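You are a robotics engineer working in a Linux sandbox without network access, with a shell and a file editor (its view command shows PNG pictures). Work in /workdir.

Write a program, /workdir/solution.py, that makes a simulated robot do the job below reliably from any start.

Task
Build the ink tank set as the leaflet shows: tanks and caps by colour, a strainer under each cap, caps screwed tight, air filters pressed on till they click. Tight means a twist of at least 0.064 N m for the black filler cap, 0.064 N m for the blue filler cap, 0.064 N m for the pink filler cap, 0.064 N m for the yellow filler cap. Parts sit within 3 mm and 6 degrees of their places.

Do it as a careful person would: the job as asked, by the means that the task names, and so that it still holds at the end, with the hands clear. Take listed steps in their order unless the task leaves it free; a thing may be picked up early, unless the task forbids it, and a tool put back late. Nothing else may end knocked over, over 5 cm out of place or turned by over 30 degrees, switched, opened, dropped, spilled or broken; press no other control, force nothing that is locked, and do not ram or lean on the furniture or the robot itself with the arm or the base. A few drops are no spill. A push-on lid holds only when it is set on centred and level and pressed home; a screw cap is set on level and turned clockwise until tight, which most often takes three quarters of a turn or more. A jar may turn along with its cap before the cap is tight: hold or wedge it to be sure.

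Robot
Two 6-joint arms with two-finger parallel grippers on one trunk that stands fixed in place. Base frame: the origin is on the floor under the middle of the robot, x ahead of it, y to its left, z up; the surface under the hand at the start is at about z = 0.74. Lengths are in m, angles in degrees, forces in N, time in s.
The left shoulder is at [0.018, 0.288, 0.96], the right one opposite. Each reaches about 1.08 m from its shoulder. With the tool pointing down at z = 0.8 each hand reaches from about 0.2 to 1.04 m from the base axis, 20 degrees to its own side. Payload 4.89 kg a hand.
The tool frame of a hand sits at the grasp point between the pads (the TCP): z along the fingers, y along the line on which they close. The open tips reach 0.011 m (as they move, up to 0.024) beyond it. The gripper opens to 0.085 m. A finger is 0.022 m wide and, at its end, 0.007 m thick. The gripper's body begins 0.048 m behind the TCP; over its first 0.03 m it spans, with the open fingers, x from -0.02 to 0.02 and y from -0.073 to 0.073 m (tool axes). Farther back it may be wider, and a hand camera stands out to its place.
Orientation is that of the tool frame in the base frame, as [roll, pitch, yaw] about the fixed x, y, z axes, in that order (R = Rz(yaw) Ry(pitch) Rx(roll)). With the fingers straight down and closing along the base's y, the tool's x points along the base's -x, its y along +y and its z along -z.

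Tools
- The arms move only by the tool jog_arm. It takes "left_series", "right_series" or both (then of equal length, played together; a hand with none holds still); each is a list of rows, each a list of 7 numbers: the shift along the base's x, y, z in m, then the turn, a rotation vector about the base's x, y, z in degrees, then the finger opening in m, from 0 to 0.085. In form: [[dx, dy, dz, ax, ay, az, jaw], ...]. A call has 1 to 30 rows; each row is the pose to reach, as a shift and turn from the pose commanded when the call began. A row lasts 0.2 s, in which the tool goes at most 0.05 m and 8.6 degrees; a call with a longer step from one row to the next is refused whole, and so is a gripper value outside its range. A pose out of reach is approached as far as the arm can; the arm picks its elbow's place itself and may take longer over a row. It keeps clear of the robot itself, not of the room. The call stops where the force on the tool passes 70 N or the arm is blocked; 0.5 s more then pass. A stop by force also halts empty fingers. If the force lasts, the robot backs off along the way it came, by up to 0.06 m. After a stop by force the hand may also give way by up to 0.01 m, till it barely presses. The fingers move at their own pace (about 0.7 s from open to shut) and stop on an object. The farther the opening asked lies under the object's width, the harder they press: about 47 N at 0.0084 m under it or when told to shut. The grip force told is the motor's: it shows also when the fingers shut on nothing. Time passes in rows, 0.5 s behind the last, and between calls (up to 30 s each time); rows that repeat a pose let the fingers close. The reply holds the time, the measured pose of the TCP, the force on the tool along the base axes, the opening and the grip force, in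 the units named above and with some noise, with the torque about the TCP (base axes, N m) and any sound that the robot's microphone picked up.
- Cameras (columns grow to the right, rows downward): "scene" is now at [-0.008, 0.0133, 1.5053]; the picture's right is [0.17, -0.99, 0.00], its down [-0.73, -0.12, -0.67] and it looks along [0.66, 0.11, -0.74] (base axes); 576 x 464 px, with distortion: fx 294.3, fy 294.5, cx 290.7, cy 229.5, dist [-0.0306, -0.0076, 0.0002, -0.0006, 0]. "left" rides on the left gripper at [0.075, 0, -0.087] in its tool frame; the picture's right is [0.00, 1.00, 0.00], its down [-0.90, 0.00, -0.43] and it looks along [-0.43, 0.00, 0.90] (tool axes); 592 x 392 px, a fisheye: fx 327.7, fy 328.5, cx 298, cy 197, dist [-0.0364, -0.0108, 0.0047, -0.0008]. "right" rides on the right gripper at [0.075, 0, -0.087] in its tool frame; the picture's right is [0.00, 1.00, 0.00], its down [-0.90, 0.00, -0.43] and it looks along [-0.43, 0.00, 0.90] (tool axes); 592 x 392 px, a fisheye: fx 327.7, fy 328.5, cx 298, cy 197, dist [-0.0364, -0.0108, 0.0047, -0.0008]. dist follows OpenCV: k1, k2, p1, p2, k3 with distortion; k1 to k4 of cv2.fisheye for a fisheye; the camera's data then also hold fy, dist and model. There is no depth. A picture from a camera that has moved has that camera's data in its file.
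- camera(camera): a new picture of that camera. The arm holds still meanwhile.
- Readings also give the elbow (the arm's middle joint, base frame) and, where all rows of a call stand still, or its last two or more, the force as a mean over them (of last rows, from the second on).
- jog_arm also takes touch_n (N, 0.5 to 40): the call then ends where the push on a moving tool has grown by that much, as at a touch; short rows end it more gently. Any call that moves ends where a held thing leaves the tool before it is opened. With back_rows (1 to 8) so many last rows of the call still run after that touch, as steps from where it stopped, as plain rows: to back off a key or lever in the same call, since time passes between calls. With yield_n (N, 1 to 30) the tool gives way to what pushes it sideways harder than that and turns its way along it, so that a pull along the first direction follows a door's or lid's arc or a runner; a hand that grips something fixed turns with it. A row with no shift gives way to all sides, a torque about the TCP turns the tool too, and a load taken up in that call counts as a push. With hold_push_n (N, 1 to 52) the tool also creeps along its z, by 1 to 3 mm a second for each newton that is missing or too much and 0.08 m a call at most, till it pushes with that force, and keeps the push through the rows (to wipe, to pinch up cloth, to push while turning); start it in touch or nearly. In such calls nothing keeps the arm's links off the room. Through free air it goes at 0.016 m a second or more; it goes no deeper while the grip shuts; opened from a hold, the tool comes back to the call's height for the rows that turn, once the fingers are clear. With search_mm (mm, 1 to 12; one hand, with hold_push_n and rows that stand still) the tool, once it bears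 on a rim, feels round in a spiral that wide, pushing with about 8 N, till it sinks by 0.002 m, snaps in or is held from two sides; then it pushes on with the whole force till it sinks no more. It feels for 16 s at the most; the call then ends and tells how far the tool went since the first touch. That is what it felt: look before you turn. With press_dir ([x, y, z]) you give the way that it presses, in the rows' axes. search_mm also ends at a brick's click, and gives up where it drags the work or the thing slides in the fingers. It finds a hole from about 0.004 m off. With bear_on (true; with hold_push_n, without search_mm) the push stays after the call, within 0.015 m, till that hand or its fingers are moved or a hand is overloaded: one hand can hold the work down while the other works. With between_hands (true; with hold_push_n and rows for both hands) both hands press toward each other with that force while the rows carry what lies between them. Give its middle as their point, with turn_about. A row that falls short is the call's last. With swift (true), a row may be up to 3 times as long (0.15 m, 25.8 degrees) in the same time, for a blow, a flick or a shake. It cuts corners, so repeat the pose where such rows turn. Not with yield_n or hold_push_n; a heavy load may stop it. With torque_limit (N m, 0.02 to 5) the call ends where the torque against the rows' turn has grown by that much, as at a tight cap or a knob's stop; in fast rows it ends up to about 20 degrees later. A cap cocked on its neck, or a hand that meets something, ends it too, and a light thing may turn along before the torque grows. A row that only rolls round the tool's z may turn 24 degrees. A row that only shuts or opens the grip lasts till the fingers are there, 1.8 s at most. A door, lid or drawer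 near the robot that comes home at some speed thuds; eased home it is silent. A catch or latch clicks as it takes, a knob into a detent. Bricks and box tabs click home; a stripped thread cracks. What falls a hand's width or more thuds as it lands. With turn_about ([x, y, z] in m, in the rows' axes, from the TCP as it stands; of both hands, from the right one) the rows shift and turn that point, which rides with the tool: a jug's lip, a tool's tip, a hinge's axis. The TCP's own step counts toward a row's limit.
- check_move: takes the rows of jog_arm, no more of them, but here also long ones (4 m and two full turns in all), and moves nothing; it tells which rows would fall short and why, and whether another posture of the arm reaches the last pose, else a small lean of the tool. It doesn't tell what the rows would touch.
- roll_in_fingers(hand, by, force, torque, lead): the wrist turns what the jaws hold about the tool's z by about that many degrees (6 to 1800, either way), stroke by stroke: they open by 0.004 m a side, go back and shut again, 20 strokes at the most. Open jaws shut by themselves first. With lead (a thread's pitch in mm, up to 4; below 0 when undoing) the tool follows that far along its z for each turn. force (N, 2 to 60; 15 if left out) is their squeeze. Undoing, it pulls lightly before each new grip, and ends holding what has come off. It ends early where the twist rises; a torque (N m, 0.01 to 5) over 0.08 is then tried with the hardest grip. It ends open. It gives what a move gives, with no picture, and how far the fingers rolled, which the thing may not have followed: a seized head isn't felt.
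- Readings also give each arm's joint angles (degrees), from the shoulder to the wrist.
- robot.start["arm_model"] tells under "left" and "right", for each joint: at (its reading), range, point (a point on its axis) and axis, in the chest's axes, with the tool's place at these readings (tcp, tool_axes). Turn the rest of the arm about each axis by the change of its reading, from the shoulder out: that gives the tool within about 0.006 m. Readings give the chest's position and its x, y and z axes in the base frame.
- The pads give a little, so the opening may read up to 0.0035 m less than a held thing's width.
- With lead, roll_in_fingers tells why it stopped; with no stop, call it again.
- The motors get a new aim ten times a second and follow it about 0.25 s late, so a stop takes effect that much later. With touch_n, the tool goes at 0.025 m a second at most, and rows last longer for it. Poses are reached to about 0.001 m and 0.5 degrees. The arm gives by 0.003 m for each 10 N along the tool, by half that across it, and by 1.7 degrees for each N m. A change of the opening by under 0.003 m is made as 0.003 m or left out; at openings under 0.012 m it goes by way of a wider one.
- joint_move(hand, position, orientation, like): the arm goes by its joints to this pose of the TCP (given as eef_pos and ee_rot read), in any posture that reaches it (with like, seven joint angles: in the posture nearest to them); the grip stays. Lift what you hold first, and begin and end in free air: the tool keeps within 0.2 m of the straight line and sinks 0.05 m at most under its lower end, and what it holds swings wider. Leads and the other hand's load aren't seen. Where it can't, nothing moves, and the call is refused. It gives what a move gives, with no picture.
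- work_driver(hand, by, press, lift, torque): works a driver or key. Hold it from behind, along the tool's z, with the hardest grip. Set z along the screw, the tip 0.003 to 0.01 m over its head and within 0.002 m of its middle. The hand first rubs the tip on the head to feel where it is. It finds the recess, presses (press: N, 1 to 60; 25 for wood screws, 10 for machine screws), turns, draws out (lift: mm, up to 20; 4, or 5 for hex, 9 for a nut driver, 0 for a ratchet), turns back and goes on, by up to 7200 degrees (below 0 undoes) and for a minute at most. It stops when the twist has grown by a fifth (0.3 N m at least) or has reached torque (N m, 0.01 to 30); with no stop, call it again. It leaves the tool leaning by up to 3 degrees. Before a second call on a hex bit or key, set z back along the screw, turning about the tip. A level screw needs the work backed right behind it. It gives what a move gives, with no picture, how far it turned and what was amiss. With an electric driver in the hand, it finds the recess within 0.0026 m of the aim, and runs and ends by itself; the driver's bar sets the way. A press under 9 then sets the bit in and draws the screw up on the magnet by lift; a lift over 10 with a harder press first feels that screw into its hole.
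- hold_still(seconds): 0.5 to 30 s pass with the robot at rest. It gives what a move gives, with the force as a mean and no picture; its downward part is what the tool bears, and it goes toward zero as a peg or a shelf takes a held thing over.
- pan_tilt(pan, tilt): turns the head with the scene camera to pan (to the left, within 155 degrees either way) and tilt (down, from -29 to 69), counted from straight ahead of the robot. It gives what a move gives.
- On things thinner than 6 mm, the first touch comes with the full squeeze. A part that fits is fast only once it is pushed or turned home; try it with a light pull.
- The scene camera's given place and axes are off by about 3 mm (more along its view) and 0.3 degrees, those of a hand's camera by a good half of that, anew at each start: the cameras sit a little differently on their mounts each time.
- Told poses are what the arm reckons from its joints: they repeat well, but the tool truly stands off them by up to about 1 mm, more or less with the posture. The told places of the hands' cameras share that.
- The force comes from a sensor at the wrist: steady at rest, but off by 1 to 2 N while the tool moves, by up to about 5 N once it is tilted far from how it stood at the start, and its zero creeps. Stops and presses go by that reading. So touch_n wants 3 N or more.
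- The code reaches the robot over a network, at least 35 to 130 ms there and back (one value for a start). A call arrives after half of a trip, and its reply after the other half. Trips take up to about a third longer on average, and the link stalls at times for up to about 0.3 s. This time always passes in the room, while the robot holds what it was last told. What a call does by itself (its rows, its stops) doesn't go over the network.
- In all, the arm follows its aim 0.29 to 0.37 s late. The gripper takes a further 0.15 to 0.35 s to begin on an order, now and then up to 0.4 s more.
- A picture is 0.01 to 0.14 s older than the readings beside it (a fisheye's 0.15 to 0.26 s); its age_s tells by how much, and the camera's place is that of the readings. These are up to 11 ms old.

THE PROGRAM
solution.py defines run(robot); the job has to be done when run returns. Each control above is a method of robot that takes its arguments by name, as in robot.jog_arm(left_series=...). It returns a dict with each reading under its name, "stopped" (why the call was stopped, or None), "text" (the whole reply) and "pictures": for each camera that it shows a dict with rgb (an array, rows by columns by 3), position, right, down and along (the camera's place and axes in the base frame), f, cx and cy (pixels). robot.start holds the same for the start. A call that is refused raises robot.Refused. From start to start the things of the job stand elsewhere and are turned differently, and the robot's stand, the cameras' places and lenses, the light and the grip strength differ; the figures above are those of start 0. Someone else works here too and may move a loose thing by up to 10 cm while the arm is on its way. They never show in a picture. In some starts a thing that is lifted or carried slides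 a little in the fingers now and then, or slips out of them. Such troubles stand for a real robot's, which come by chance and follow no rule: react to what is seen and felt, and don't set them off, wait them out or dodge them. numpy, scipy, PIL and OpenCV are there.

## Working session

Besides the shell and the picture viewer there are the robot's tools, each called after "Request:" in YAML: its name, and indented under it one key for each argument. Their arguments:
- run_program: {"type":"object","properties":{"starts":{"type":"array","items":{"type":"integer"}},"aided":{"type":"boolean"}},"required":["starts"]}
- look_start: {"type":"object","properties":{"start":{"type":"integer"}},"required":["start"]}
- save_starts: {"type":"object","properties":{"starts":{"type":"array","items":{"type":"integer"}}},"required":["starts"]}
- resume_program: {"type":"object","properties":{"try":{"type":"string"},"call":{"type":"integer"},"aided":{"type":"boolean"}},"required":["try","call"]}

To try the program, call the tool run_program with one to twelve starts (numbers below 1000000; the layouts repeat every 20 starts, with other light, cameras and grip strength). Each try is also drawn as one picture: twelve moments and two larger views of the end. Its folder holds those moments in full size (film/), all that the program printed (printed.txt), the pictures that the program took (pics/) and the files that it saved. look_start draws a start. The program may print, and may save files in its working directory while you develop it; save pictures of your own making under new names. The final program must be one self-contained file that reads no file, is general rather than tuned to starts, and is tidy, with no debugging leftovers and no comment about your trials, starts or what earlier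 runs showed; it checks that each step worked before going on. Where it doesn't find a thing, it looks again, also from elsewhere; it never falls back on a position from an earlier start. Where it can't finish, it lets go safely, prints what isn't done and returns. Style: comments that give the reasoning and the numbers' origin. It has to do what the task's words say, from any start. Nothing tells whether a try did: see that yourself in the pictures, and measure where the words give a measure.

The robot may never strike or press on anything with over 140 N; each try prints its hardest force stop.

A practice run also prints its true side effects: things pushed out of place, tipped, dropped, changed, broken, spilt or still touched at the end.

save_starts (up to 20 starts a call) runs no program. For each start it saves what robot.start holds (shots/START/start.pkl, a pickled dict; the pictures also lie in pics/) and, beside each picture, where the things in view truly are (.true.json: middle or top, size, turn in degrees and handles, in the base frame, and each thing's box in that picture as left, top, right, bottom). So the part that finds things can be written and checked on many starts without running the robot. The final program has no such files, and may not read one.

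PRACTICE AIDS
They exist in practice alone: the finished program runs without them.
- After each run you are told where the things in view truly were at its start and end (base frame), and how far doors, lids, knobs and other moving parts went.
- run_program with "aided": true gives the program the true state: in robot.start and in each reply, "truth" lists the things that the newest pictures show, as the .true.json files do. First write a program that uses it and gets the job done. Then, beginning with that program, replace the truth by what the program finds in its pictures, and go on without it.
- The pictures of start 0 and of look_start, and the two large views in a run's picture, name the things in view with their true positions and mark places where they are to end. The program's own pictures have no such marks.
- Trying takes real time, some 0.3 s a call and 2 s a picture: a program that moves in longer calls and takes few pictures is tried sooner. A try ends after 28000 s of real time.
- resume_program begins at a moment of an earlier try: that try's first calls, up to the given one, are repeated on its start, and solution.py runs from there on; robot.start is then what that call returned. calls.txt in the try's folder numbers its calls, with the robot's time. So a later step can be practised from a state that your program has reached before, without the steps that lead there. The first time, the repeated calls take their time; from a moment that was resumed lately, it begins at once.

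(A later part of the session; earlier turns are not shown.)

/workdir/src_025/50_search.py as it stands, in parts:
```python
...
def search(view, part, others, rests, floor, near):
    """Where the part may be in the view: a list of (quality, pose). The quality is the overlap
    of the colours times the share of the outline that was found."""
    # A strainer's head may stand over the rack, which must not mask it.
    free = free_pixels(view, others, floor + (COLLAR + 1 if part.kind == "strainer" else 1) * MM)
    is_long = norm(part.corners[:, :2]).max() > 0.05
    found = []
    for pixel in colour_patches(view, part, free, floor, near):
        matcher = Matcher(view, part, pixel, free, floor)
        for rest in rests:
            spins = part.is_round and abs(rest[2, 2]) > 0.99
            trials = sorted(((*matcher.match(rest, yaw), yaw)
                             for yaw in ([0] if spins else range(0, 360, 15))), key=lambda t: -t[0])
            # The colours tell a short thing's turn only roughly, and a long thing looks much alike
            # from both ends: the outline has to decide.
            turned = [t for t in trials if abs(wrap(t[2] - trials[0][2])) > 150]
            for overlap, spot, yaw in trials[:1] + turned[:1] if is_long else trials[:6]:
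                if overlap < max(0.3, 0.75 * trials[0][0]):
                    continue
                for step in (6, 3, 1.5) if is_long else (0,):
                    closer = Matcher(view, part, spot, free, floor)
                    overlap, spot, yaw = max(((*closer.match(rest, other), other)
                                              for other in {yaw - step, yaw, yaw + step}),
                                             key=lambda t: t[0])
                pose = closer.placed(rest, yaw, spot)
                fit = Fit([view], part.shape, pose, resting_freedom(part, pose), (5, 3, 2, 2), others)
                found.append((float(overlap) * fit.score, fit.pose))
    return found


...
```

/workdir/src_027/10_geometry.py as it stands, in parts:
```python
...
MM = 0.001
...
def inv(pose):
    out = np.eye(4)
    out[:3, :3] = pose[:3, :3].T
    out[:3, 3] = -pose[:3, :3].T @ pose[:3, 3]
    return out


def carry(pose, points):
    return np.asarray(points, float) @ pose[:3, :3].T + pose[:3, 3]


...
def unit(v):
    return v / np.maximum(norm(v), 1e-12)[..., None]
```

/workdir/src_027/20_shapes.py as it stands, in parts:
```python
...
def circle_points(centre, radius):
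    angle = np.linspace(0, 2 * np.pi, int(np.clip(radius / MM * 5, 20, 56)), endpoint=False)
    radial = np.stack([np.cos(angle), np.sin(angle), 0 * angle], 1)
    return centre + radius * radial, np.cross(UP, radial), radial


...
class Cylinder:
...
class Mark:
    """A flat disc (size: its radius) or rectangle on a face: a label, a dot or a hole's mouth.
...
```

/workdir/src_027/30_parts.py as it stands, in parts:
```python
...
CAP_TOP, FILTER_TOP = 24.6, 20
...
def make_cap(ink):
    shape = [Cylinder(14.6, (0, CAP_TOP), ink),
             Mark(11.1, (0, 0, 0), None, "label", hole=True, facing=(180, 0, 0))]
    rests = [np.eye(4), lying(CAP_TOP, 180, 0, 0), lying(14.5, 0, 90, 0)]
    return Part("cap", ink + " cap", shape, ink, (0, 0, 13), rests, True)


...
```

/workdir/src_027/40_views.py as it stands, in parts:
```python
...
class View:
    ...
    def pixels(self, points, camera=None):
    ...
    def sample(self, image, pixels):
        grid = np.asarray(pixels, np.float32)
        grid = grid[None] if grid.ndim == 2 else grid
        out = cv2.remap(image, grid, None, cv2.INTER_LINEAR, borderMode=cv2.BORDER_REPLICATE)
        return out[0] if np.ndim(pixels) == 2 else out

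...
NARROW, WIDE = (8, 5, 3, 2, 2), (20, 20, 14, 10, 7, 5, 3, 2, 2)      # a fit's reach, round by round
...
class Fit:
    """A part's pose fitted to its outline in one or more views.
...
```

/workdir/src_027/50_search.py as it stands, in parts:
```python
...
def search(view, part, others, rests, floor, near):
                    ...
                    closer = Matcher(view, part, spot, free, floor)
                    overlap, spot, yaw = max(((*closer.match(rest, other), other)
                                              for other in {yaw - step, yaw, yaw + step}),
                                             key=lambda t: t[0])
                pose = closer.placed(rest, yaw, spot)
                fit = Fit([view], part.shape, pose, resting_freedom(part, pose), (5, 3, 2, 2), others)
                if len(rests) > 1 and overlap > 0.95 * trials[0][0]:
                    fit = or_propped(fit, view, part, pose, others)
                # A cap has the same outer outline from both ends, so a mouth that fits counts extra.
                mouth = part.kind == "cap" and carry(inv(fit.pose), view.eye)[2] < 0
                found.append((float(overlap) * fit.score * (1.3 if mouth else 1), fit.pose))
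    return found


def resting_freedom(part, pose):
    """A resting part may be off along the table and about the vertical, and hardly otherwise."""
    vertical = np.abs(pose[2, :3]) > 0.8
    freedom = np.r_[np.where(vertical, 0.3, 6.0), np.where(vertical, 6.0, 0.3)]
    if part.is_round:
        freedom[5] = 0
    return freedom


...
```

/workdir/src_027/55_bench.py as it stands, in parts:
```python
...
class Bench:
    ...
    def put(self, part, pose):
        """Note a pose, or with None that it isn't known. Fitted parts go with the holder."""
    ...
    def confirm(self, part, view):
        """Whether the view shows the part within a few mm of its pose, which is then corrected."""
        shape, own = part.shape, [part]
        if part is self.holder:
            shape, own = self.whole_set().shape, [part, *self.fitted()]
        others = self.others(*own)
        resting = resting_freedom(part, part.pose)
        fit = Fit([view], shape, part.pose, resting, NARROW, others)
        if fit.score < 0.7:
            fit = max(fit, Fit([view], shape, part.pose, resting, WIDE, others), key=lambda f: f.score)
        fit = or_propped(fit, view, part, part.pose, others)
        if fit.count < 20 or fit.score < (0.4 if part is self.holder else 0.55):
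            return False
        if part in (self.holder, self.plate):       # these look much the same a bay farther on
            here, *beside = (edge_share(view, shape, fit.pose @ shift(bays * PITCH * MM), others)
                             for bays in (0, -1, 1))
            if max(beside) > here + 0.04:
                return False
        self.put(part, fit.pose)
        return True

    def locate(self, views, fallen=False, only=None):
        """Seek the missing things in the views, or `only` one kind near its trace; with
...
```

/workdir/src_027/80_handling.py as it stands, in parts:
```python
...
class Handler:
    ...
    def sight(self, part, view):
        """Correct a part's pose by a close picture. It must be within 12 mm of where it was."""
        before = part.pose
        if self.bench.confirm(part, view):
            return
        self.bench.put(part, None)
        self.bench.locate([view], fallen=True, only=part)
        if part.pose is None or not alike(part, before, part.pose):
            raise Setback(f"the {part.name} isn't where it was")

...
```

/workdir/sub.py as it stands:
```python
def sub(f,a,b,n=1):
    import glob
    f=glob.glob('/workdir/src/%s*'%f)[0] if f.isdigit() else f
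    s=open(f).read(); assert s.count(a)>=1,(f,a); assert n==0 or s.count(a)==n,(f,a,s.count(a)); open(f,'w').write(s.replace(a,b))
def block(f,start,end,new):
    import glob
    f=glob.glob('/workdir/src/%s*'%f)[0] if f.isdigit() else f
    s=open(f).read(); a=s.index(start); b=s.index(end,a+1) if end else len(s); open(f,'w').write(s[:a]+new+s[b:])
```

```bash
cd /workdir && python3 - <<'E'
from sub import *
sub('30','''    shape = [Cylinder(14.6, (0, CAP_TOP), ink),
             Mark(11.1, (0, 0, 0), None, "label", hole=True, facing=(180, 0, 0))]
''','''    shape = [Cylinder(14.6, (0, CAP_TOP), ink), Mark(11.7, (0, 0, 0), None, facing=(180, 0, 0))]
''')
sub('50','''                # A cap has the same outer outline from both ends, so a mouth that fits counts extra.
                mouth = part.kind == "cap" and carry(inv(fit.pose), view.eye)[2] < 0
                found.append((float(overlap) * fit.score * (1.3 if mouth else 1), fit.pose))
''','''                found.append((float(overlap) * fit.score,
                              by_its_mouth(view, part, fit.pose) if len(rests) > 1 else fit.pose))
''')
sub('50','''def resting_freedom(''','''def by_its_mouth(view, part, pose):
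    """The pose, turned end for end if it is a cap's and the picture says so. The outline can't
    tell, but the mouth has at most 0.4 of the rim's brightness, and the closed end over 0.9."""
    if part.kind != "cap":
        return pose
    facing, averted = sorted((pose, pose @ part.rests[1]), key=lambda p: carry(inv(p), view.eye)[2])
    if unit(carry(inv(facing), view.eye))[2] > -0.3:        # neither end shows
        return pose
    middle, rim = (np.median(view.sample(view.rgb.sum(2), view.pixels(
        carry(facing, circle_points(np.zeros(3), radius * MM)[0])))) for radius in (8, 13))
    return facing if middle < 0.7 * rim else averted


def resting_freedom(''')
sub('55','''        """Whether the view shows the part within a few mm of its pose, which is then corrected."""''',
'''        """Whether the view shows the part within a few mm of its place. Its pose is corrected."""''')
sub('55','''        resting = resting_freedom(part, part.pose)
        fit = Fit([view], shape, part.pose, resting, NARROW, others)
        if fit.score < 0.7:
            fit = max(fit, Fit([view], shape, part.pose, resting, WIDE, others), key=lambda f: f.score)
''','''        resting = resting_freedom(part, part.pose)
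        fit = Fit([view], shape, part.pose, resting, NARROW, others)
        if fit.score < 0.7:         # which a filter the wrong way round comes close to
            guesses = [part.pose, part.pose @ part.rests[1]] if part.kind == "filter" else [part.pose]
            fit = max(fit, *(Fit([view], shape, guess, resting, WIDE, others) for guess in guesses),
                      key=lambda f: f.score)
''')
sub('55','''        self.put(part, fit.pose)
        return True''','''        self.put(part, by_its_mouth(view, part, fit.pose))
        return True''')
sub('80','''        if self.bench.confirm(part, view):
            return
        self.bench.put(part, None)
        self.bench.locate([view], fallen=True, only=part)
        if part.pose''','''        if not self.bench.confirm(part, view):
            self.bench.put(part, None)
            self.bench.locate([view], fallen=True, only=part)
        if part.pose''')
E
cat t_cap.py; python3 summ.py runs/027_start{35,32,27,33}
```

```text
from runlib import *
import collections
R=collections.defaultdict(list)
for run in sorted(glob.glob('runs/026_*')):
    C=cams(run)
    for c in C:
        if c['part'] and 'cap' in c['part'] and not c['loaded'] and ('find' in c['who'] or 'pick' in c['who']):
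            p=mkpart(c['part']); v=rv(c)
            m=[re.search(r'\] \((.*)\) y(\S+) l(\S+)',l) for l in c['fits']]
            L=open(run+'/printed.txt').read().split('\n')
            if m and m[0]: xyz=np.array(num(m[0][1]))*MM; lean=float(m[0][3])
            else:
                m=re.search(r'at \w+ cap \((.*)\) y\S+ l(\S+)','\n'.join(L[c['line']:c['line']+3]))
                if not m: continue
                xyz=np.array(num(m[1]))*MM; lean=float(m[2])
            F=[(q,P) for q,P in search(v,p,[],p.rests,TABLE,xyz) if norm(P[:2,3]-xyz[:2])<0.035]
            best=[max([q for q,P in F if lo<=lean_of(P)<hi],default=0) for lo,hi in ((0,45),(45,135),(135,181))]
            print(run[-7:],c['n'],c['who'][:14],p.name,lean,np.array(best),'' if np.argmax(best)==round(lean/90) else '<<<<')
== runs/027_start35 END real 878 cpu 122 calls 193

  black tank 0 t27 p0: L87 SLIDE (0.2 -0.1 69.6) [0.2 0.3 0.2]
  blue tank 1 t104 p0: L115 INJECT ('tank', 2, 'carry', 0.052669573608333464) blue tank (629.0 327.3 787.3) y98.7 l0.2; L118 !the blue tank slipped out of the fingers; L122 find; L178 SLIDE (0.1 -0.0 71.2) [ 0.1 -0.2  0.2]
 tan:0 tan:0
  cover plate t250 p0: L267 INJECT ('plate', 1, 'carry', 0.871401234110604) cover plate (711.9 252.1 855.8) y-169.3 l0.3; L268 heard thud; L270 !the cover plate slipped out of the fingers; L274 find; L284 relocate; L285 push_clear; L288 !the left hand didn't get there: stopped in row 26 (left hand): the force on the tool changed by as much as was asked; the commanded pose now lies on the row's line, as far along as the tool got; L292 find; ...38 more; L466 !the left hand didn't get there: stopped in row 26 (left hand): the force on the tool changed by as much as was asked; the commanded pose now lies on the row's line, as far along as the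 tool got; L467 Stopped: the left hand didn't get there: stopped in row 26 (left hand): the force on the tool changed by as much as was asked; the commanded pose now lies on the row's line, as far along as the tool got

== runs/027_start32 END real 2426 cpu 224 calls 749
 tan:0 tan:0 tan:0
  yellow tank 3 t173 p0: L161 INJECT ('tank', 4, 'near', 0.6881742498505048) yellow tank (634.3 92.1 861.8) y-88.7 l0.3; L164 !the yellow tank slipped out of the fingers; L168 find; L197 relocate; L221 relocate; L231 !the yellow tank isn't where it was; L235 find; L265 relocate; ...25 more; L562 find; L601 relocate
  cover plate t557 p0: L669 INJECT ('plate', 1, 'carry', 0.8943776632563584) cover plate (563.8 128.2 855.8) y-89.2 l0.2; L670 heard thud; L672 !the cover plate slipped out of the fingers; L676 find; L686 relocate; L709 relocate; L710 push_clear; L714 !the left hand didn't get there: stopped in row 26 (left hand): the force on the tool changed by as much as was asked; the commanded pose now lies on the row's line, as far along as the tool got; ...29 more; L917 !the cover plate slipped out of the fingers; L921 find
 str:0 str:0
  strainer 2 t980 p0: L1036 relocate
  strainer 3 t1051 p0: L1092 relocate
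 cap:0 cap:0 cap:0 cap:0
  air filter 0 t1460 p0: L1422 INJECT ('filter', 1, 'near', 0.8227166065006725) air filter (650.9 207.6 839.4) y0.6 l0.0; L1425 !the air filter slipped out of the fingers
 fil:0 fil:0 fil:0
== runs/027_start27 END real 969 cpu 114 calls 312
 tan:0 tan:0 tan:0 tan:0
  cover plate t217 p0: L190 !the cover plate slipped out of the fingers; L194 find; L217 !the fingers didn't close on the cover plate; L232 !the fingers didn't close on the cover plate; L248 !the fingers didn't close on the cover plate; L253 push_clear; L259 find; L281 !the fingers didn't close on the cover plate; L297 !the fingers didn't close on the cover plate
 str:0 str:0 str:0
  strainer 3 t495 p0: L438 relocate; L478 INJECT ('strainer', 4, 'carry', 0.9896609248701624) strainer (762.8 153.8 867.7) y-88.6 l0.1; L479 heard thud; L481 !the strainer slipped out of the fingers; L492 find; L504 relocate; L505 push_clear; L506 !no hand can get at the strainer; ...42 more; L685 !no hand can get at the strainer; L686 Stopped: no hand can get at the strainer

== runs/027_start33 END real 2015 cpu 121 calls 639
 tan:0 tan:0 tan:0 tan:0
  cover plate t206 p0: L189 INJECT ('plate', 1, 'carry', 0.7413513291902578) cover plate (719.0 263.5 855.1) y112.2 l0.1; L192 !the cover plate slipped out of the fingers; L196 find; L207 relocate; L219 !the fingers didn't close on the cover plate; L224 relocate; L236 !the fingers didn't close on the cover plate; L241 relocate; ...3 more; L261 find; L271 relocate
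 str:0 str:0
  strainer 2 t445 p0: L417 INJECT ('strainer', 3, 'carry', 0.529658182897749) strainer (718.3 110.0 795.6) y-26.9 l0.2; L420 !the strainer slipped out of the fingers; L424 relocate
  strainer 3 t540 p0: L488 find; L504 relocate; L521 !the fingers didn't close on the strainer; L525 relocate; L540 !the strainer isn't where it was; L544 find; L575 !the strainer isn't where it was; L579 push_clear; ...3 more; L659 SLIDE (-9.7 -0.2 13.8) [-135.4  -78.    43.1]; L665 relocate
 cap:0 cap:0 cap:0 cap:0 fil:0
  air filter 1 t1136 p0: L1007 INJECT ('filter', 2, 'carry', 0.46758714163952064) air filter (514.3 112.9 783.1) y-27.6 l0.1; L1010 !the air filter slipped out of the fingers
 fil:0
  air filter 3 t1241 p0: L1090 find
```

```bash
cd /workdir && sed -n 168,330p runs/027_start27/log.txt | grep -v "or_propped<search" | cut -c1-200
```

```text
  #94 l cam look<look<view_set r481
    fit confirm<sight<view_set 0.86/907 [ 0.25  0.42  0.15  0.27 -0.08 -0.03] (684.6 172.8 740.1) y1.2 l0.3
    fit inspect 0.98/246 [ 0.02  0.19  0.29  0.42 -0.06 -0.3 ] (762.6 174.6 748.3) y0.9 l0.4
    seen True
>> install ['cover plate', ''] cpu 65
>> pick ['cover plate', ''] cpu 65
  #95 r484 t221 l _follow<travel<pick n13  -> (725.7 517.7 885.3) y-118.3 l0.3 F[ 0.  -0.3 -0.2] Tz-0.020 w65.9/67.0 g0 
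  #96 l cam look<pick<_pick r485
    fit confirm<sight<pick 0.89/528 [-1.8   1.66  0.06  0.02  0.09 -0.04] (728.0 518.2 752.0) y-118.3 l0.1
  #97 r486 t222 l _follow<travel<pick n4  -> (727.7 518.1 887.2) y-118.2 l0.3 F[-0.4 -0.1 -0.3] Tz-0.010 w65.9/67.0 g0 
  #98 r489 t227 l _follow<travel<pick n21 {'touch_n': 6} -> (728.1 518.4 787.8) y-118.2 l0.3 F[-0.3  0.3  0.2] Tz0.000 w65.9/67.0 g0 
  #99 l cam look<pick<_pick r490
    fit confirm<sight<pick 0.79/396 [0.92 0.4  0.18 0.03 0.05 0.09] (727.9 517.2 752.2) y-118.2 l0.2
  #100 r491 t228 l _follow<pick<_pick n1  -> (728.1 517.6 788.0) y-118.2 l0.2 F[-0.3  0.1  0. ] Tz-0.010 w65.9/67.0 g0 
  #101 r492 t230 l _follow<pick<_pick n5 {'touch_n': 5} -> (728.1 517.7 769.9) y-118.2 l0.2 F[ 0.2 -0.2  0.4] Tz0.000 w65.9/67.0 g0 
  #102 r494 t232 l _follow<set_jaw<pick n3  -> (728.1 517.7 769.5) y-118.2 l0.2 F[-0.7  0.   1.5] Tz-0.040 w54.8/49.0 g22 
  #103 l cam look<pick<_pick r495
    fit fit_in_fingers<pick<_pick 0.68/294 [-0.12  0.31  0.62  0.01  0.05  0.04] (728.2 517.2 752.8) y-118.1 l0.2
  #104 r496 t233 l _follow<pick<_pick n2  -> (727.0 517.2 789.4) y-118.2 l0.2 F[ 0.   0.2 -1. ] Tz-0.010 w54.8/49.0 g20 
    held (-0.8 0.3 17.3) [ 0.2  0.1 -0.1] ref (-0.4 0.3 16.7) [ 0.1  0.1 -0.1]
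>> insert ['left', 'cover plate', '', ''] cpu 66
  #105 r499 t236 l _follow<travel<view_set n20  -> (682.1 378.0 801.5) y-54.7 l0.1 F[-0.1  0.5 -0.3] Tz-0.020 w49.1/49.0 g0 ['stopped in row 10 (left hand): the held thing left the tool; the commanded
Again, since the cover plate slipped out of the fingers
>> free_hands [] cpu 66
  #106 r500 t238 l _follow<set_jaw<let_go n3  -> (681.9 378.3 801.2) y-54.8 l0.1 F[-0.3  0.1 -0.3] Tz-0.020 w61.1/61.1 g0 
  #107 r501 t239 l _follow<rise<free_hands n4  -> (682.1 378.3 887.3) y-54.8 l0.2 F[-0.3  0.2 -0.1] Tz-0.020 w61.1/61.1 g0 
>> find ['cover plate'] cpu 66
  #108 r503 t243 l _follow<travel<find n12  -> (683.4 377.4 1000.1) y8.5 l15.3 F[ 0.4  0.  -0.2] Tz-0.010 w85.3/85.0 g0 
  #109 l cam look<look<find r505
>> locate [''] cpu 66
    at cover plate (665.4 418.4 740.0) y-56.3 l0.0
>> pick ['cover plate', ''] cpu 68
  #110 r510 t248 l _follow<travel<pick n12  -> (665.2 418.4 885.6) y-56.4 l0.0 F[-0.3  0.   0. ] Tz0.000 w67.2/67.0 g0 
  #111 l cam look<pick<_pick r511
    fit confirm<sight<pick 0.59/526 [-0.09  0.08  0.08 -0.01 -0.06  0.22] (665.5 418.5 740.1) y-56.1 l0.0
    fit confirm<sight<pick 0.59/526 [-0.09  0.08  0.08 -0.01 -0.06  0.22] (665.5 418.5 740.1) y-56.1 l0.0
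    fit or_propped<confirm<sight 0.84/534 [-0.07  0.25  6.28 13.62  0.21 -0.02] (665.6 418.6 746.3) y-56.3 l13.6
  #112 r513 t250 l _follow<travel<pick n3  -> (661.9 415.3 897.2) y-56.4 l13.5 F[-0.9  0.  -0.3] Tz-0.030 w67.2/67.0 g0 
  #113 r516 t255 l _follow<travel<pick n22 {'touch_n': 6} -> (661.9 415.6 796.3) y-56.4 l13.5 F[-0.8  0.4  0.2] Tz-0.020 w67.2/67.0 g0 
  #114 l cam look<pick<_pick r517
    fit confirm<sight<pick 0.86/453 [ 0.67 -0.02  0.35 -0.09 -0.14  0.04] (665.9 417.9 746.6) y-56.3 l13.5
  #115 r517 t256 l _follow<pick<_pick n1  -> (662.0 415.6 796.3) y-56.4 l13.5 F[-1.   0.2  0.1] Tz-0.030 w67.2/67.0 g0 
  #116 r519 t258 l _follow<pick<_pick n7 {'touch_n': 5} -> (661.3 415.0 768.5) y-56.4 l13.5 F[-0.9  0.7 -0.1] Tz-0.040 w67.2/67.0 g0 
  #117 r521 t260 l _follow<set_jaw<pick n3  -> (661.3 414.9 768.7) y-56.4 l13.5 F[-0.9  0.7  0.7] Tz-0.060 w49.1/49.0 g0 
Again, since the fingers didn't close on the cover plate
>> free_hands [] cpu 68
  #118 r522 t262 l _follow<set_jaw<let_go n3  -> (661.3 414.9 768.7) y-56.4 l13.5 F[-1.   0.4  0.1] Tz-0.050 w61.1/61.1 g0 
  #119 r523 t264 l _follow<rise<free_hands n6  -> (661.6 414.8 894.9) y-56.4 l13.5 F[-0.9  0.7 -0.6] Tz-0.050 w61.1/61.1 g0 
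>> pick ['cover plate', ''] cpu 68
  #120 r524 t265 l _follow<travel<pick n4  -> (662.4 416.0 893.8) y-56.4 l13.5 F[-0.9  0.4  0.3] Tz-0.040 w67.2/67.0 g0 
  #121 l cam look<pick<_pick r525
    fit confirm<sight<pick 0.81/534 [-0.83  3.85 -0.18  0.05  0.19  0.9 ] (668.6 420.7 747.4) y-55.4 l13.6
  #122 r527 t267 l _follow<travel<pick n4  -> (665.2 417.9 896.8) y-55.5 l13.5 F[-1.1  0.2  0. ] Tz-0.030 w67.2/67.0 g0 
  #123 r530 t272 l _follow<travel<pick n22 {'touch_n': 6} -> (665.1 418.7 796.6) y-55.5 l13.5 F[-0.9  0.4  0.3] Tz-0.040 w67.2/67.0 g0 
  #124 l cam look<pick<_pick r531
    fit confirm<sight<pick 0.87/453 [ 0.3  -0.1  -0.09  0.01  0.07 -0.01] (668.7 420.4 747.2) y-55.4 l13.6
  #125 r532 t273 l _follow<pick<_pick n1  -> (665.3 417.7 796.4) y-55.0 l13.5 F[-1.   0.4  0. ] Tz-0.030 w67.2/67.0 g0 
  #126 r533 t275 l _follow<pick<_pick n7 {'touch_n': 5} -> (665.5 418.0 770.4) y-55.0 l13.6 F[-0.7  0.2  0.2] Tz-0.030 w67.2/67.0 g0 
  #127 r536 t277 l _follow<set_jaw<pick n3  -> (665.4 417.7 771.7) y-55.1 l13.8 F[-1.7  0.4  3.7] Tz-0.030 w49.1/49.0 g0 
Again, since the fingers didn't close on the cover plate
>> free_hands [] cpu 69
  #128 r537 t278 l _follow<ease<let_go n1  -> (665.3 417.7 771.8) y-55.1 l13.7 F[-0.8  0.5  0.7] Tz-0.040 w49.1/49.0 g0 
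  #129 r538 t280 l _follow<set_jaw<let_go n3  -> (665.4 418.6 771.7) y-55.1 l13.7 F[-1.   0.6  0.2] Tz-0.050 w61.1/61.1 g0 
  #130 r539 t282 l _follow<rise<free_hands n5  -> (664.7 418.0 894.8) y-55.1 l13.7 F[-0.7  0.4 -0.1] Tz-0.040 w61.1/61.1 g0 
>> pick ['cover plate', ''] cpu 69
  #131 r540 t283 l _follow<travel<pick n4  -> (665.3 417.9 894.2) y-55.6 l13.7 F[-1.   0.3  0. ] Tz-0.040 w67.2/67.0 g0 
  #132 l cam look<pick<_pick r541
    fit confirm<sight<pick 0.83/534 [-0.41  2.4  -0.24  0.05  0.24  0.92] (670.4 422.1 747.6) y-54.4 l13.6
  #133 r542 t285 l _follow<travel<pick n4  -> (667.2 419.4 896.5) y-54.6 l13.7 F[-0.8  0.6 -0.1] Tz-0.050 w67.2/67.0 g0 
  #134 r546 t290 l _follow<travel<pick n21 {'touch_n': 6} -> (667.1 419.6 797.0) y-54.7 l13.7 F[-0.8  0.3  0.5] Tz-0.030 w67.2/67.0 g0 
  #135 l cam look<pick<_pick r547
    fit confirm<sight<pick 0.85/453 [ 0.28 -0.14 -0.28  0.04  0.06 -0.06] (670.5 421.9 747.3) y-54.5 l13.7
  #136 r548 t291 l _follow<pick<_pick n1  -> (667.1 419.6 797.2) y-54.7 l13.7 F[-1.   0.1  0.3] Tz-0.030 w67.2/67.0 g0 
  #137 r549 t293 l _follow<pick<_pick n7 {'touch_n': 5} -> (667.3 419.6 769.9) y-54.2 l13.7 F[-1.1  0.1  0.4] Tz-0.040 w67.2/67.0 g0 
  #138 r552 t295 l _follow<set_jaw<pick n3  -> (667.1 419.4 771.9) y-54.1 l13.6 F[-1.8 -0.3  4.5] Tz-0.020 w49.6/49.0 g0 
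Again, since the fingers didn't close on the cover plate
>> free_hands [] cpu 69
  #139 r553 t296 l _follow<ease<let_go n1  -> (667.0 419.4 772.0) y-54.1 l13.6 F[-1.4  0.2  2.9] Tz-0.030 w49.6/49.0 g0 
  #140 r555 t297 l _follow<set_jaw<let_go n3  -> (667.1 419.4 770.9) y-54.1 l13.6 F[-1.2  0.2  0.2] Tz-0.040 w61.5/61.6 g0 
  #141 r556 t299 l _follow<rise<free_hands n5  -> (667.1 419.2 894.9) y-54.1 l13.6 F[-1.   0.2 -0.3] Tz-0.040 w61.5/61.6 g0 
>> push_clear ['cover plate'] cpu 69
  #142 r559 t303 l _follow<travel<push_clear n11  -> (669.9 421.7 895.5) y19.8 l0.2 F[-0.8  0.   0. ] Tz0.000 w0.0/0.0 g29 
  #143 r564 t309 l _follow<travel<push_clear n25 {'touch_n': 6} -> (670.4 422.2 779.0) y19.7 l0.2 F[-0.3  0.1  1. ] Tz0.000 w0.0/0.0 g29 
  #144 r569 t312 l _follow<push_clear<fetch n11 {'hold_push_n': 5} -> (632.7 408.0 768.9) y19.7 l0.1 F[1.6 0.6 3.7] Tz-0.010 w0.0/0.0 g26 
  #145 r571 t312 l _follow<push_clear<fetch n1  -> (636.7 410.1 770.4) y19.7 l0.2 F[-0.4  0.2 -0.1] Tz-0.020 w0.0/0.0 g28 
  #146 r573 t314 l _follow<rise<push_clear n5  -> (636.1 409.7 892.5) y19.7 l0.2 F[-0.7 -0.3  0. ] Tz-0.030 w0.0/0.0 g30 
>> find ['cover plate'] cpu 69
  #147 r575 t317 l _follow<travel<find n6  -> (633.2 408.3 999.8) y12.4 l14.9 F[0.2 0.  0.2] Tz-0.020 w85.3/85.0 g0 
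  #148 l cam look<look<find r576
>> locate [''] cpu 69
    at cover plate (656.5 416.6 739.9) y-51.3 l0.0
>> pick ['cover plate', ''] cpu 71
  #149 r582 t323 l _follow<travel<pick n12  -> (656.4 416.4 885.1) y-51.2 l0.2 F[-0.2  0.2  0.2] Tz-0.010 w67.2/67.0 g0 
  #150 l cam look<pick<_pick r583
    fit confirm<sight<pick 0.89/528 [-0.51  0.2  -0.17  0.01  0.24  0.04] (656.3 417.1 739.8) y-51.2 l0.3
  #151 r584 t325 l _follow<travel<pick n4  -> (656.1 417.3 887.3) y-51.2 l0.1 F[-0.6 -0.2  0. ] Tz-0.010 w67.2/67.0 g0 
  #152 r588 t330 l _follow<travel<pick n24 {'touch_n': 6} -> (656.5 416.8 775.6) y-51.2 l0.1 F[-0.2  0.2  0.6] Tz-0.010 w67.2/67.0 g0 
  #153 l cam look<pick<_pick r589
    fit confirm<sight<pick 0.89/398 [ 0.83 -0.06  0.44  0.   -0.2  -0.05] (656.8 416.4 740.2) y-51.3 l0.1
  #154 r590 t331 l _follow<pick<_pick n1  -> (656.6 416.8 775.8) y-51.2 l0.1 F[-0.6  0.2  0.6] Tz-0.010 w67.2/67.0 g0 
  #155 r591 t333 l _follow<pick<_pick n4 {'touch_n': 5} -> (656.7 415.8 762.8) y-51.2 l0.1 F[-0.2 -0.1  0.3] Tz-0.010 w67.2/67.0 g0 
  #156 r594 t335 l _follow<set_jaw<pick n3  -> (657.3 416.1 765.4) y-51.2 l0.1 F[ 0.6 -1.6  6.8] Tz0.010 w50.0/49.0 g2 
Again, since the fingers didn't close on the cover plate
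>> free_hands [] cpu 71
  #157 r596 t336 l _follow<ease<let_go n1  -> (657.2 416.0 765.5) y-51.2 l0.1 F[-0.8  0.   2.8] Tz0.000 w49.6/49.0 g1 
  #158 r598 t338 l _follow<set_jaw<let_go n3  -> (657.4 415.8 764.6) y-51.2 l0.1 F[-0.2 -0.2  0.1] Tz-0.020 w61.5/61.6 g0 
  #159 r599 t340 l _follow<rise<free_hands n5  -> (656.9 415.8 886.8) y-51.2 l0.1 F[-0.2  0.  -0.1] Tz-0.020 w61.5/61.6 g0 
>> pick ['cover plate', ''] cpu 71
  #160 r600 t342 l _follow<travel<pick n4  -> (656.7 416.5 884.8) y-51.2 l0.1 F[0.1 0.  0.4] Tz-0.020 w66.8/67.0 g0 
  #161 l cam look<pick<_pick r601
    fit confirm<sight<pick 0.87/528 [-0.52 -6.64 -0.08  0.03  0.09  0.11] (651.3 412.7 740.1) y-51.2 l0.2
  #162 r602 t343 l _follow<travel<pick n4  -> (651.2 412.8 886.5) y-51.2 l0.1 F[-0.2  0.3  0.2] Tz-0.020 w66.8/67.0 g0 
  #163 r606 t349 l _follow<travel<pick n24 {'touch_n': 6} -> (651.1 412.8 776.1) y-51.2 l0.1 F[-0.1  0.1  0.2] Tz-0.010 w66.8/67.0 g0 
  #164 l cam look<pick<_pick r607
    fit confirm<sight<pick 0.89/398 [ 0.56 -0.14  0.17  0.03 -0.09  0.02] (651.5 412.1 740.3) y-51.1 l0.1
  #165 r608 t350 l _follow<pick<_pick n1  -> (651.1 412.8 776.2) y-51.2 l0.1 F[-0.4  0.2  0.1] Tz0.000 w66.8/67.0 g0 
  #166 r609 t351 l _follow<pick<_pick n4 {'touch_n': 5} -> (651.5 411.7 762.4) y-51.2 l0.1 F[-0.5  0.3  0.6] Tz0.000 w66.8/67.0 g0 
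  #167 r611 t353 l _follow<set_jaw<pick n3  -> (651.7 412.0 765.5) y-51.2 l0.3 F[-0.6  0.6  7.5] Tz-0.020 w49.1/49.0 g1 
Again, since the fingers didn't close on the cover plate
>> free_hands [] cpu 72
  #168 r612 t354 l _follow<ease<let_go n1  -> (652.0 412.3 765.7) y-51.2 l0.2 F[0.1 0.8 3.5] Tz-0.020 w48.7/49.0 g0 
  #169 r614 t356 l _follow<set_jaw<let_go n3  -> (652.1 412.1 764.8) y-51.2 l0.1 F[-0.4 -0.2  0.2] Tz-0.020 w60.9/60.7 g0 
  #170 r615 t357 l _follow<rise<free_hands n5  -> (651.7 411.8 887.3) y-51.2 l0.1 F[-0.5  0.  -0.2] Tz-0.020 w60.9/60.7 g0 
>> pick ['cover plate', ''] cpu 72
  #171 r616 t359 l _follow<travel<pick n4  -> (651.9 412.0 884.9) y-51.2 l0.1 F[0.1 0.2 0.2] Tz-0.010 w66.8/67.0 g0 
  #172 l cam look<pick<_pick r617
    fit confirm<sight<pick 0.87/528 [-0.49 -2.31 -0.18  0.02  0.16 -0.06] (649.4 411.1 740.1) y-51.2 l0.3
  #173 r619 t361 l _follow<travel<pick n4  -> (649.3 411.1 886.9) y-51.2 l0.5 F[-0.5 -0.2  0.1] Tz-0.020 w66.8/67.0 g0 
  #174 r622 t366 l _follow<travel<pick n24 {'touch_n': 6} -> (649.5 411.1 775.9) y-51.2 l0.4 F[-0.6 -0.1  0.4] Tz0.000 w66.8/67.0 g0 
  #175 l cam look<pick<_pick r623
    fit confirm<sight<pick 0.92/398 [ 0.56 -0.33  0.13  0.03 -0.09  0.06] (649.5 410.4 740.2) y-51.1 l0.2
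  #176 r624 t368 l _follow<pick<_pick n1  -> (649.6 411.1 776.0) y-51.2 l0.4 F[-0.5  0.2  0.4] Tz-0.010 w66.8/67.0 g0 
  #177 r625 t369 l _follow<pick<_pick n4 {'touch_n': 5} -> (649.5 410.3 761.9) y-51.2 l0.4 F[-0.3  0.   0.6] Tz-0.010 w66.8/67.0 g0 
  #178 r627 t371 l _follow<set_jaw<pick n3  -> (649.5 410.4 761.9) y-51.2 l0.4 F[-0.4  0.   0.6] Tz-0.010 w54.8/49.0 g19 
  #179 l cam look<pick<_pick r628
    fit fit_in_fingers<pick<_pick 0.84/297 [ 0.04  0.26  0.1  -0.05 -0.04 -0.  ] (649.8 410.6 740.3) y-51.1 l0.1
  #180 r630 t372 l _follow<pick<_pick n2  -> (649.4 410.3 782.1) y-51.2 l0.4 F[-0.5  0.3 -0.8] Tz-0.020 w54.8/49.0 g20 
    held (-0.2 0.3 21.7) [ 0.2 -0.2 -0.1] ref (-0.1 0.2 21.6) [ 0.2 -0.2 -0.1]
>> insert ['left', 'cover plate', '', ''] cpu 72
  #181 r633 t375 l _follow<travel<view_set n12  -> (682.7 242.6 889.7) y1.3 l0.2 F[-0.1  0.3 -0.1] Tz-0.020 w54.8/49.0 g20 
  #182 l cam look<look<view_set r635
    fit look<view_set<insert 0.69/297 [-0.02 -0.02 -0.03 -0.   -0.    0.02] (682.8 242.9 868.1) y1.4 l0.1
    fit confirm<sight<view_set 0.80/488 [-0.56  0.12  0.09  0.02  0.16  0.1 ] (684.0 172.9 740.1) y1.3 l0.2
  #183 r637 t377 l _follow<travel<insert n3  -> (683.6 172.6 877.4) y1.3 l0.3 F[-0.2  0.4 -0.3] Tz-0.020 w54.8/49.0 g20 
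  #184 r638 t378 l _follow<travel<insert n4 {'touch_n': 6} -> (683.7 172.5 866.0) y1.3 l0.2 F[-0.4 -0.3 -0.1] Tz0.000 w54.8/49.0 g20 
  #185 r645 t384 l _follow<insert n24 {'touch_n': 4} -> (684.3 172.6 840.0) y1.3 l0.2 F[-0.5  0.2  0.8] Tz0.010 w54.8/49.0 g19 ['stopped in row 24 (left hand']
  #186 r647 t386 l _follow<set_jaw<let_go n3  -> (684.2 172.6 840.0) y1.3 l0.2 F[-0.4 -0.1  0.6] Tz0.000 w67.2/66.8 g0 
  #187 r647 t387 l _follow<rise<insert n2  -> (684.5 172.5 885.3) y1.3 l0.1 F[-0.2 -0.1  0. ] Tz-0.020 w67.2/66.8 g0 
>> touch ['left', ''] cpu 72
  #188 r650 t390 l _follow<travel<touch n13  -> (631.5 176.0 893.4) y-88.9 l0.2 F[-0.1  0.2  0.4] Tz-0.010 w0.0/0.0 g28 
  #189 r652 t393 l _follow<travel<touch n9 {'touch_n': 6} -> (631.8 176.1 857.2) y-88.8 l0.2 F[-0.4  0.   0.5] Tz-0.010 w0.0/0.0 g29 
  #190 r658 t396 l _follow<touch<settle n15 {'touch_n': 4} -> (631.9 176.1 846.6) y-88.8 l0.2 F[-0.2 -0.3  1.2] Tz0.000 w0.0/0.0 g26 ['stopped in row 13 (left hand']
```

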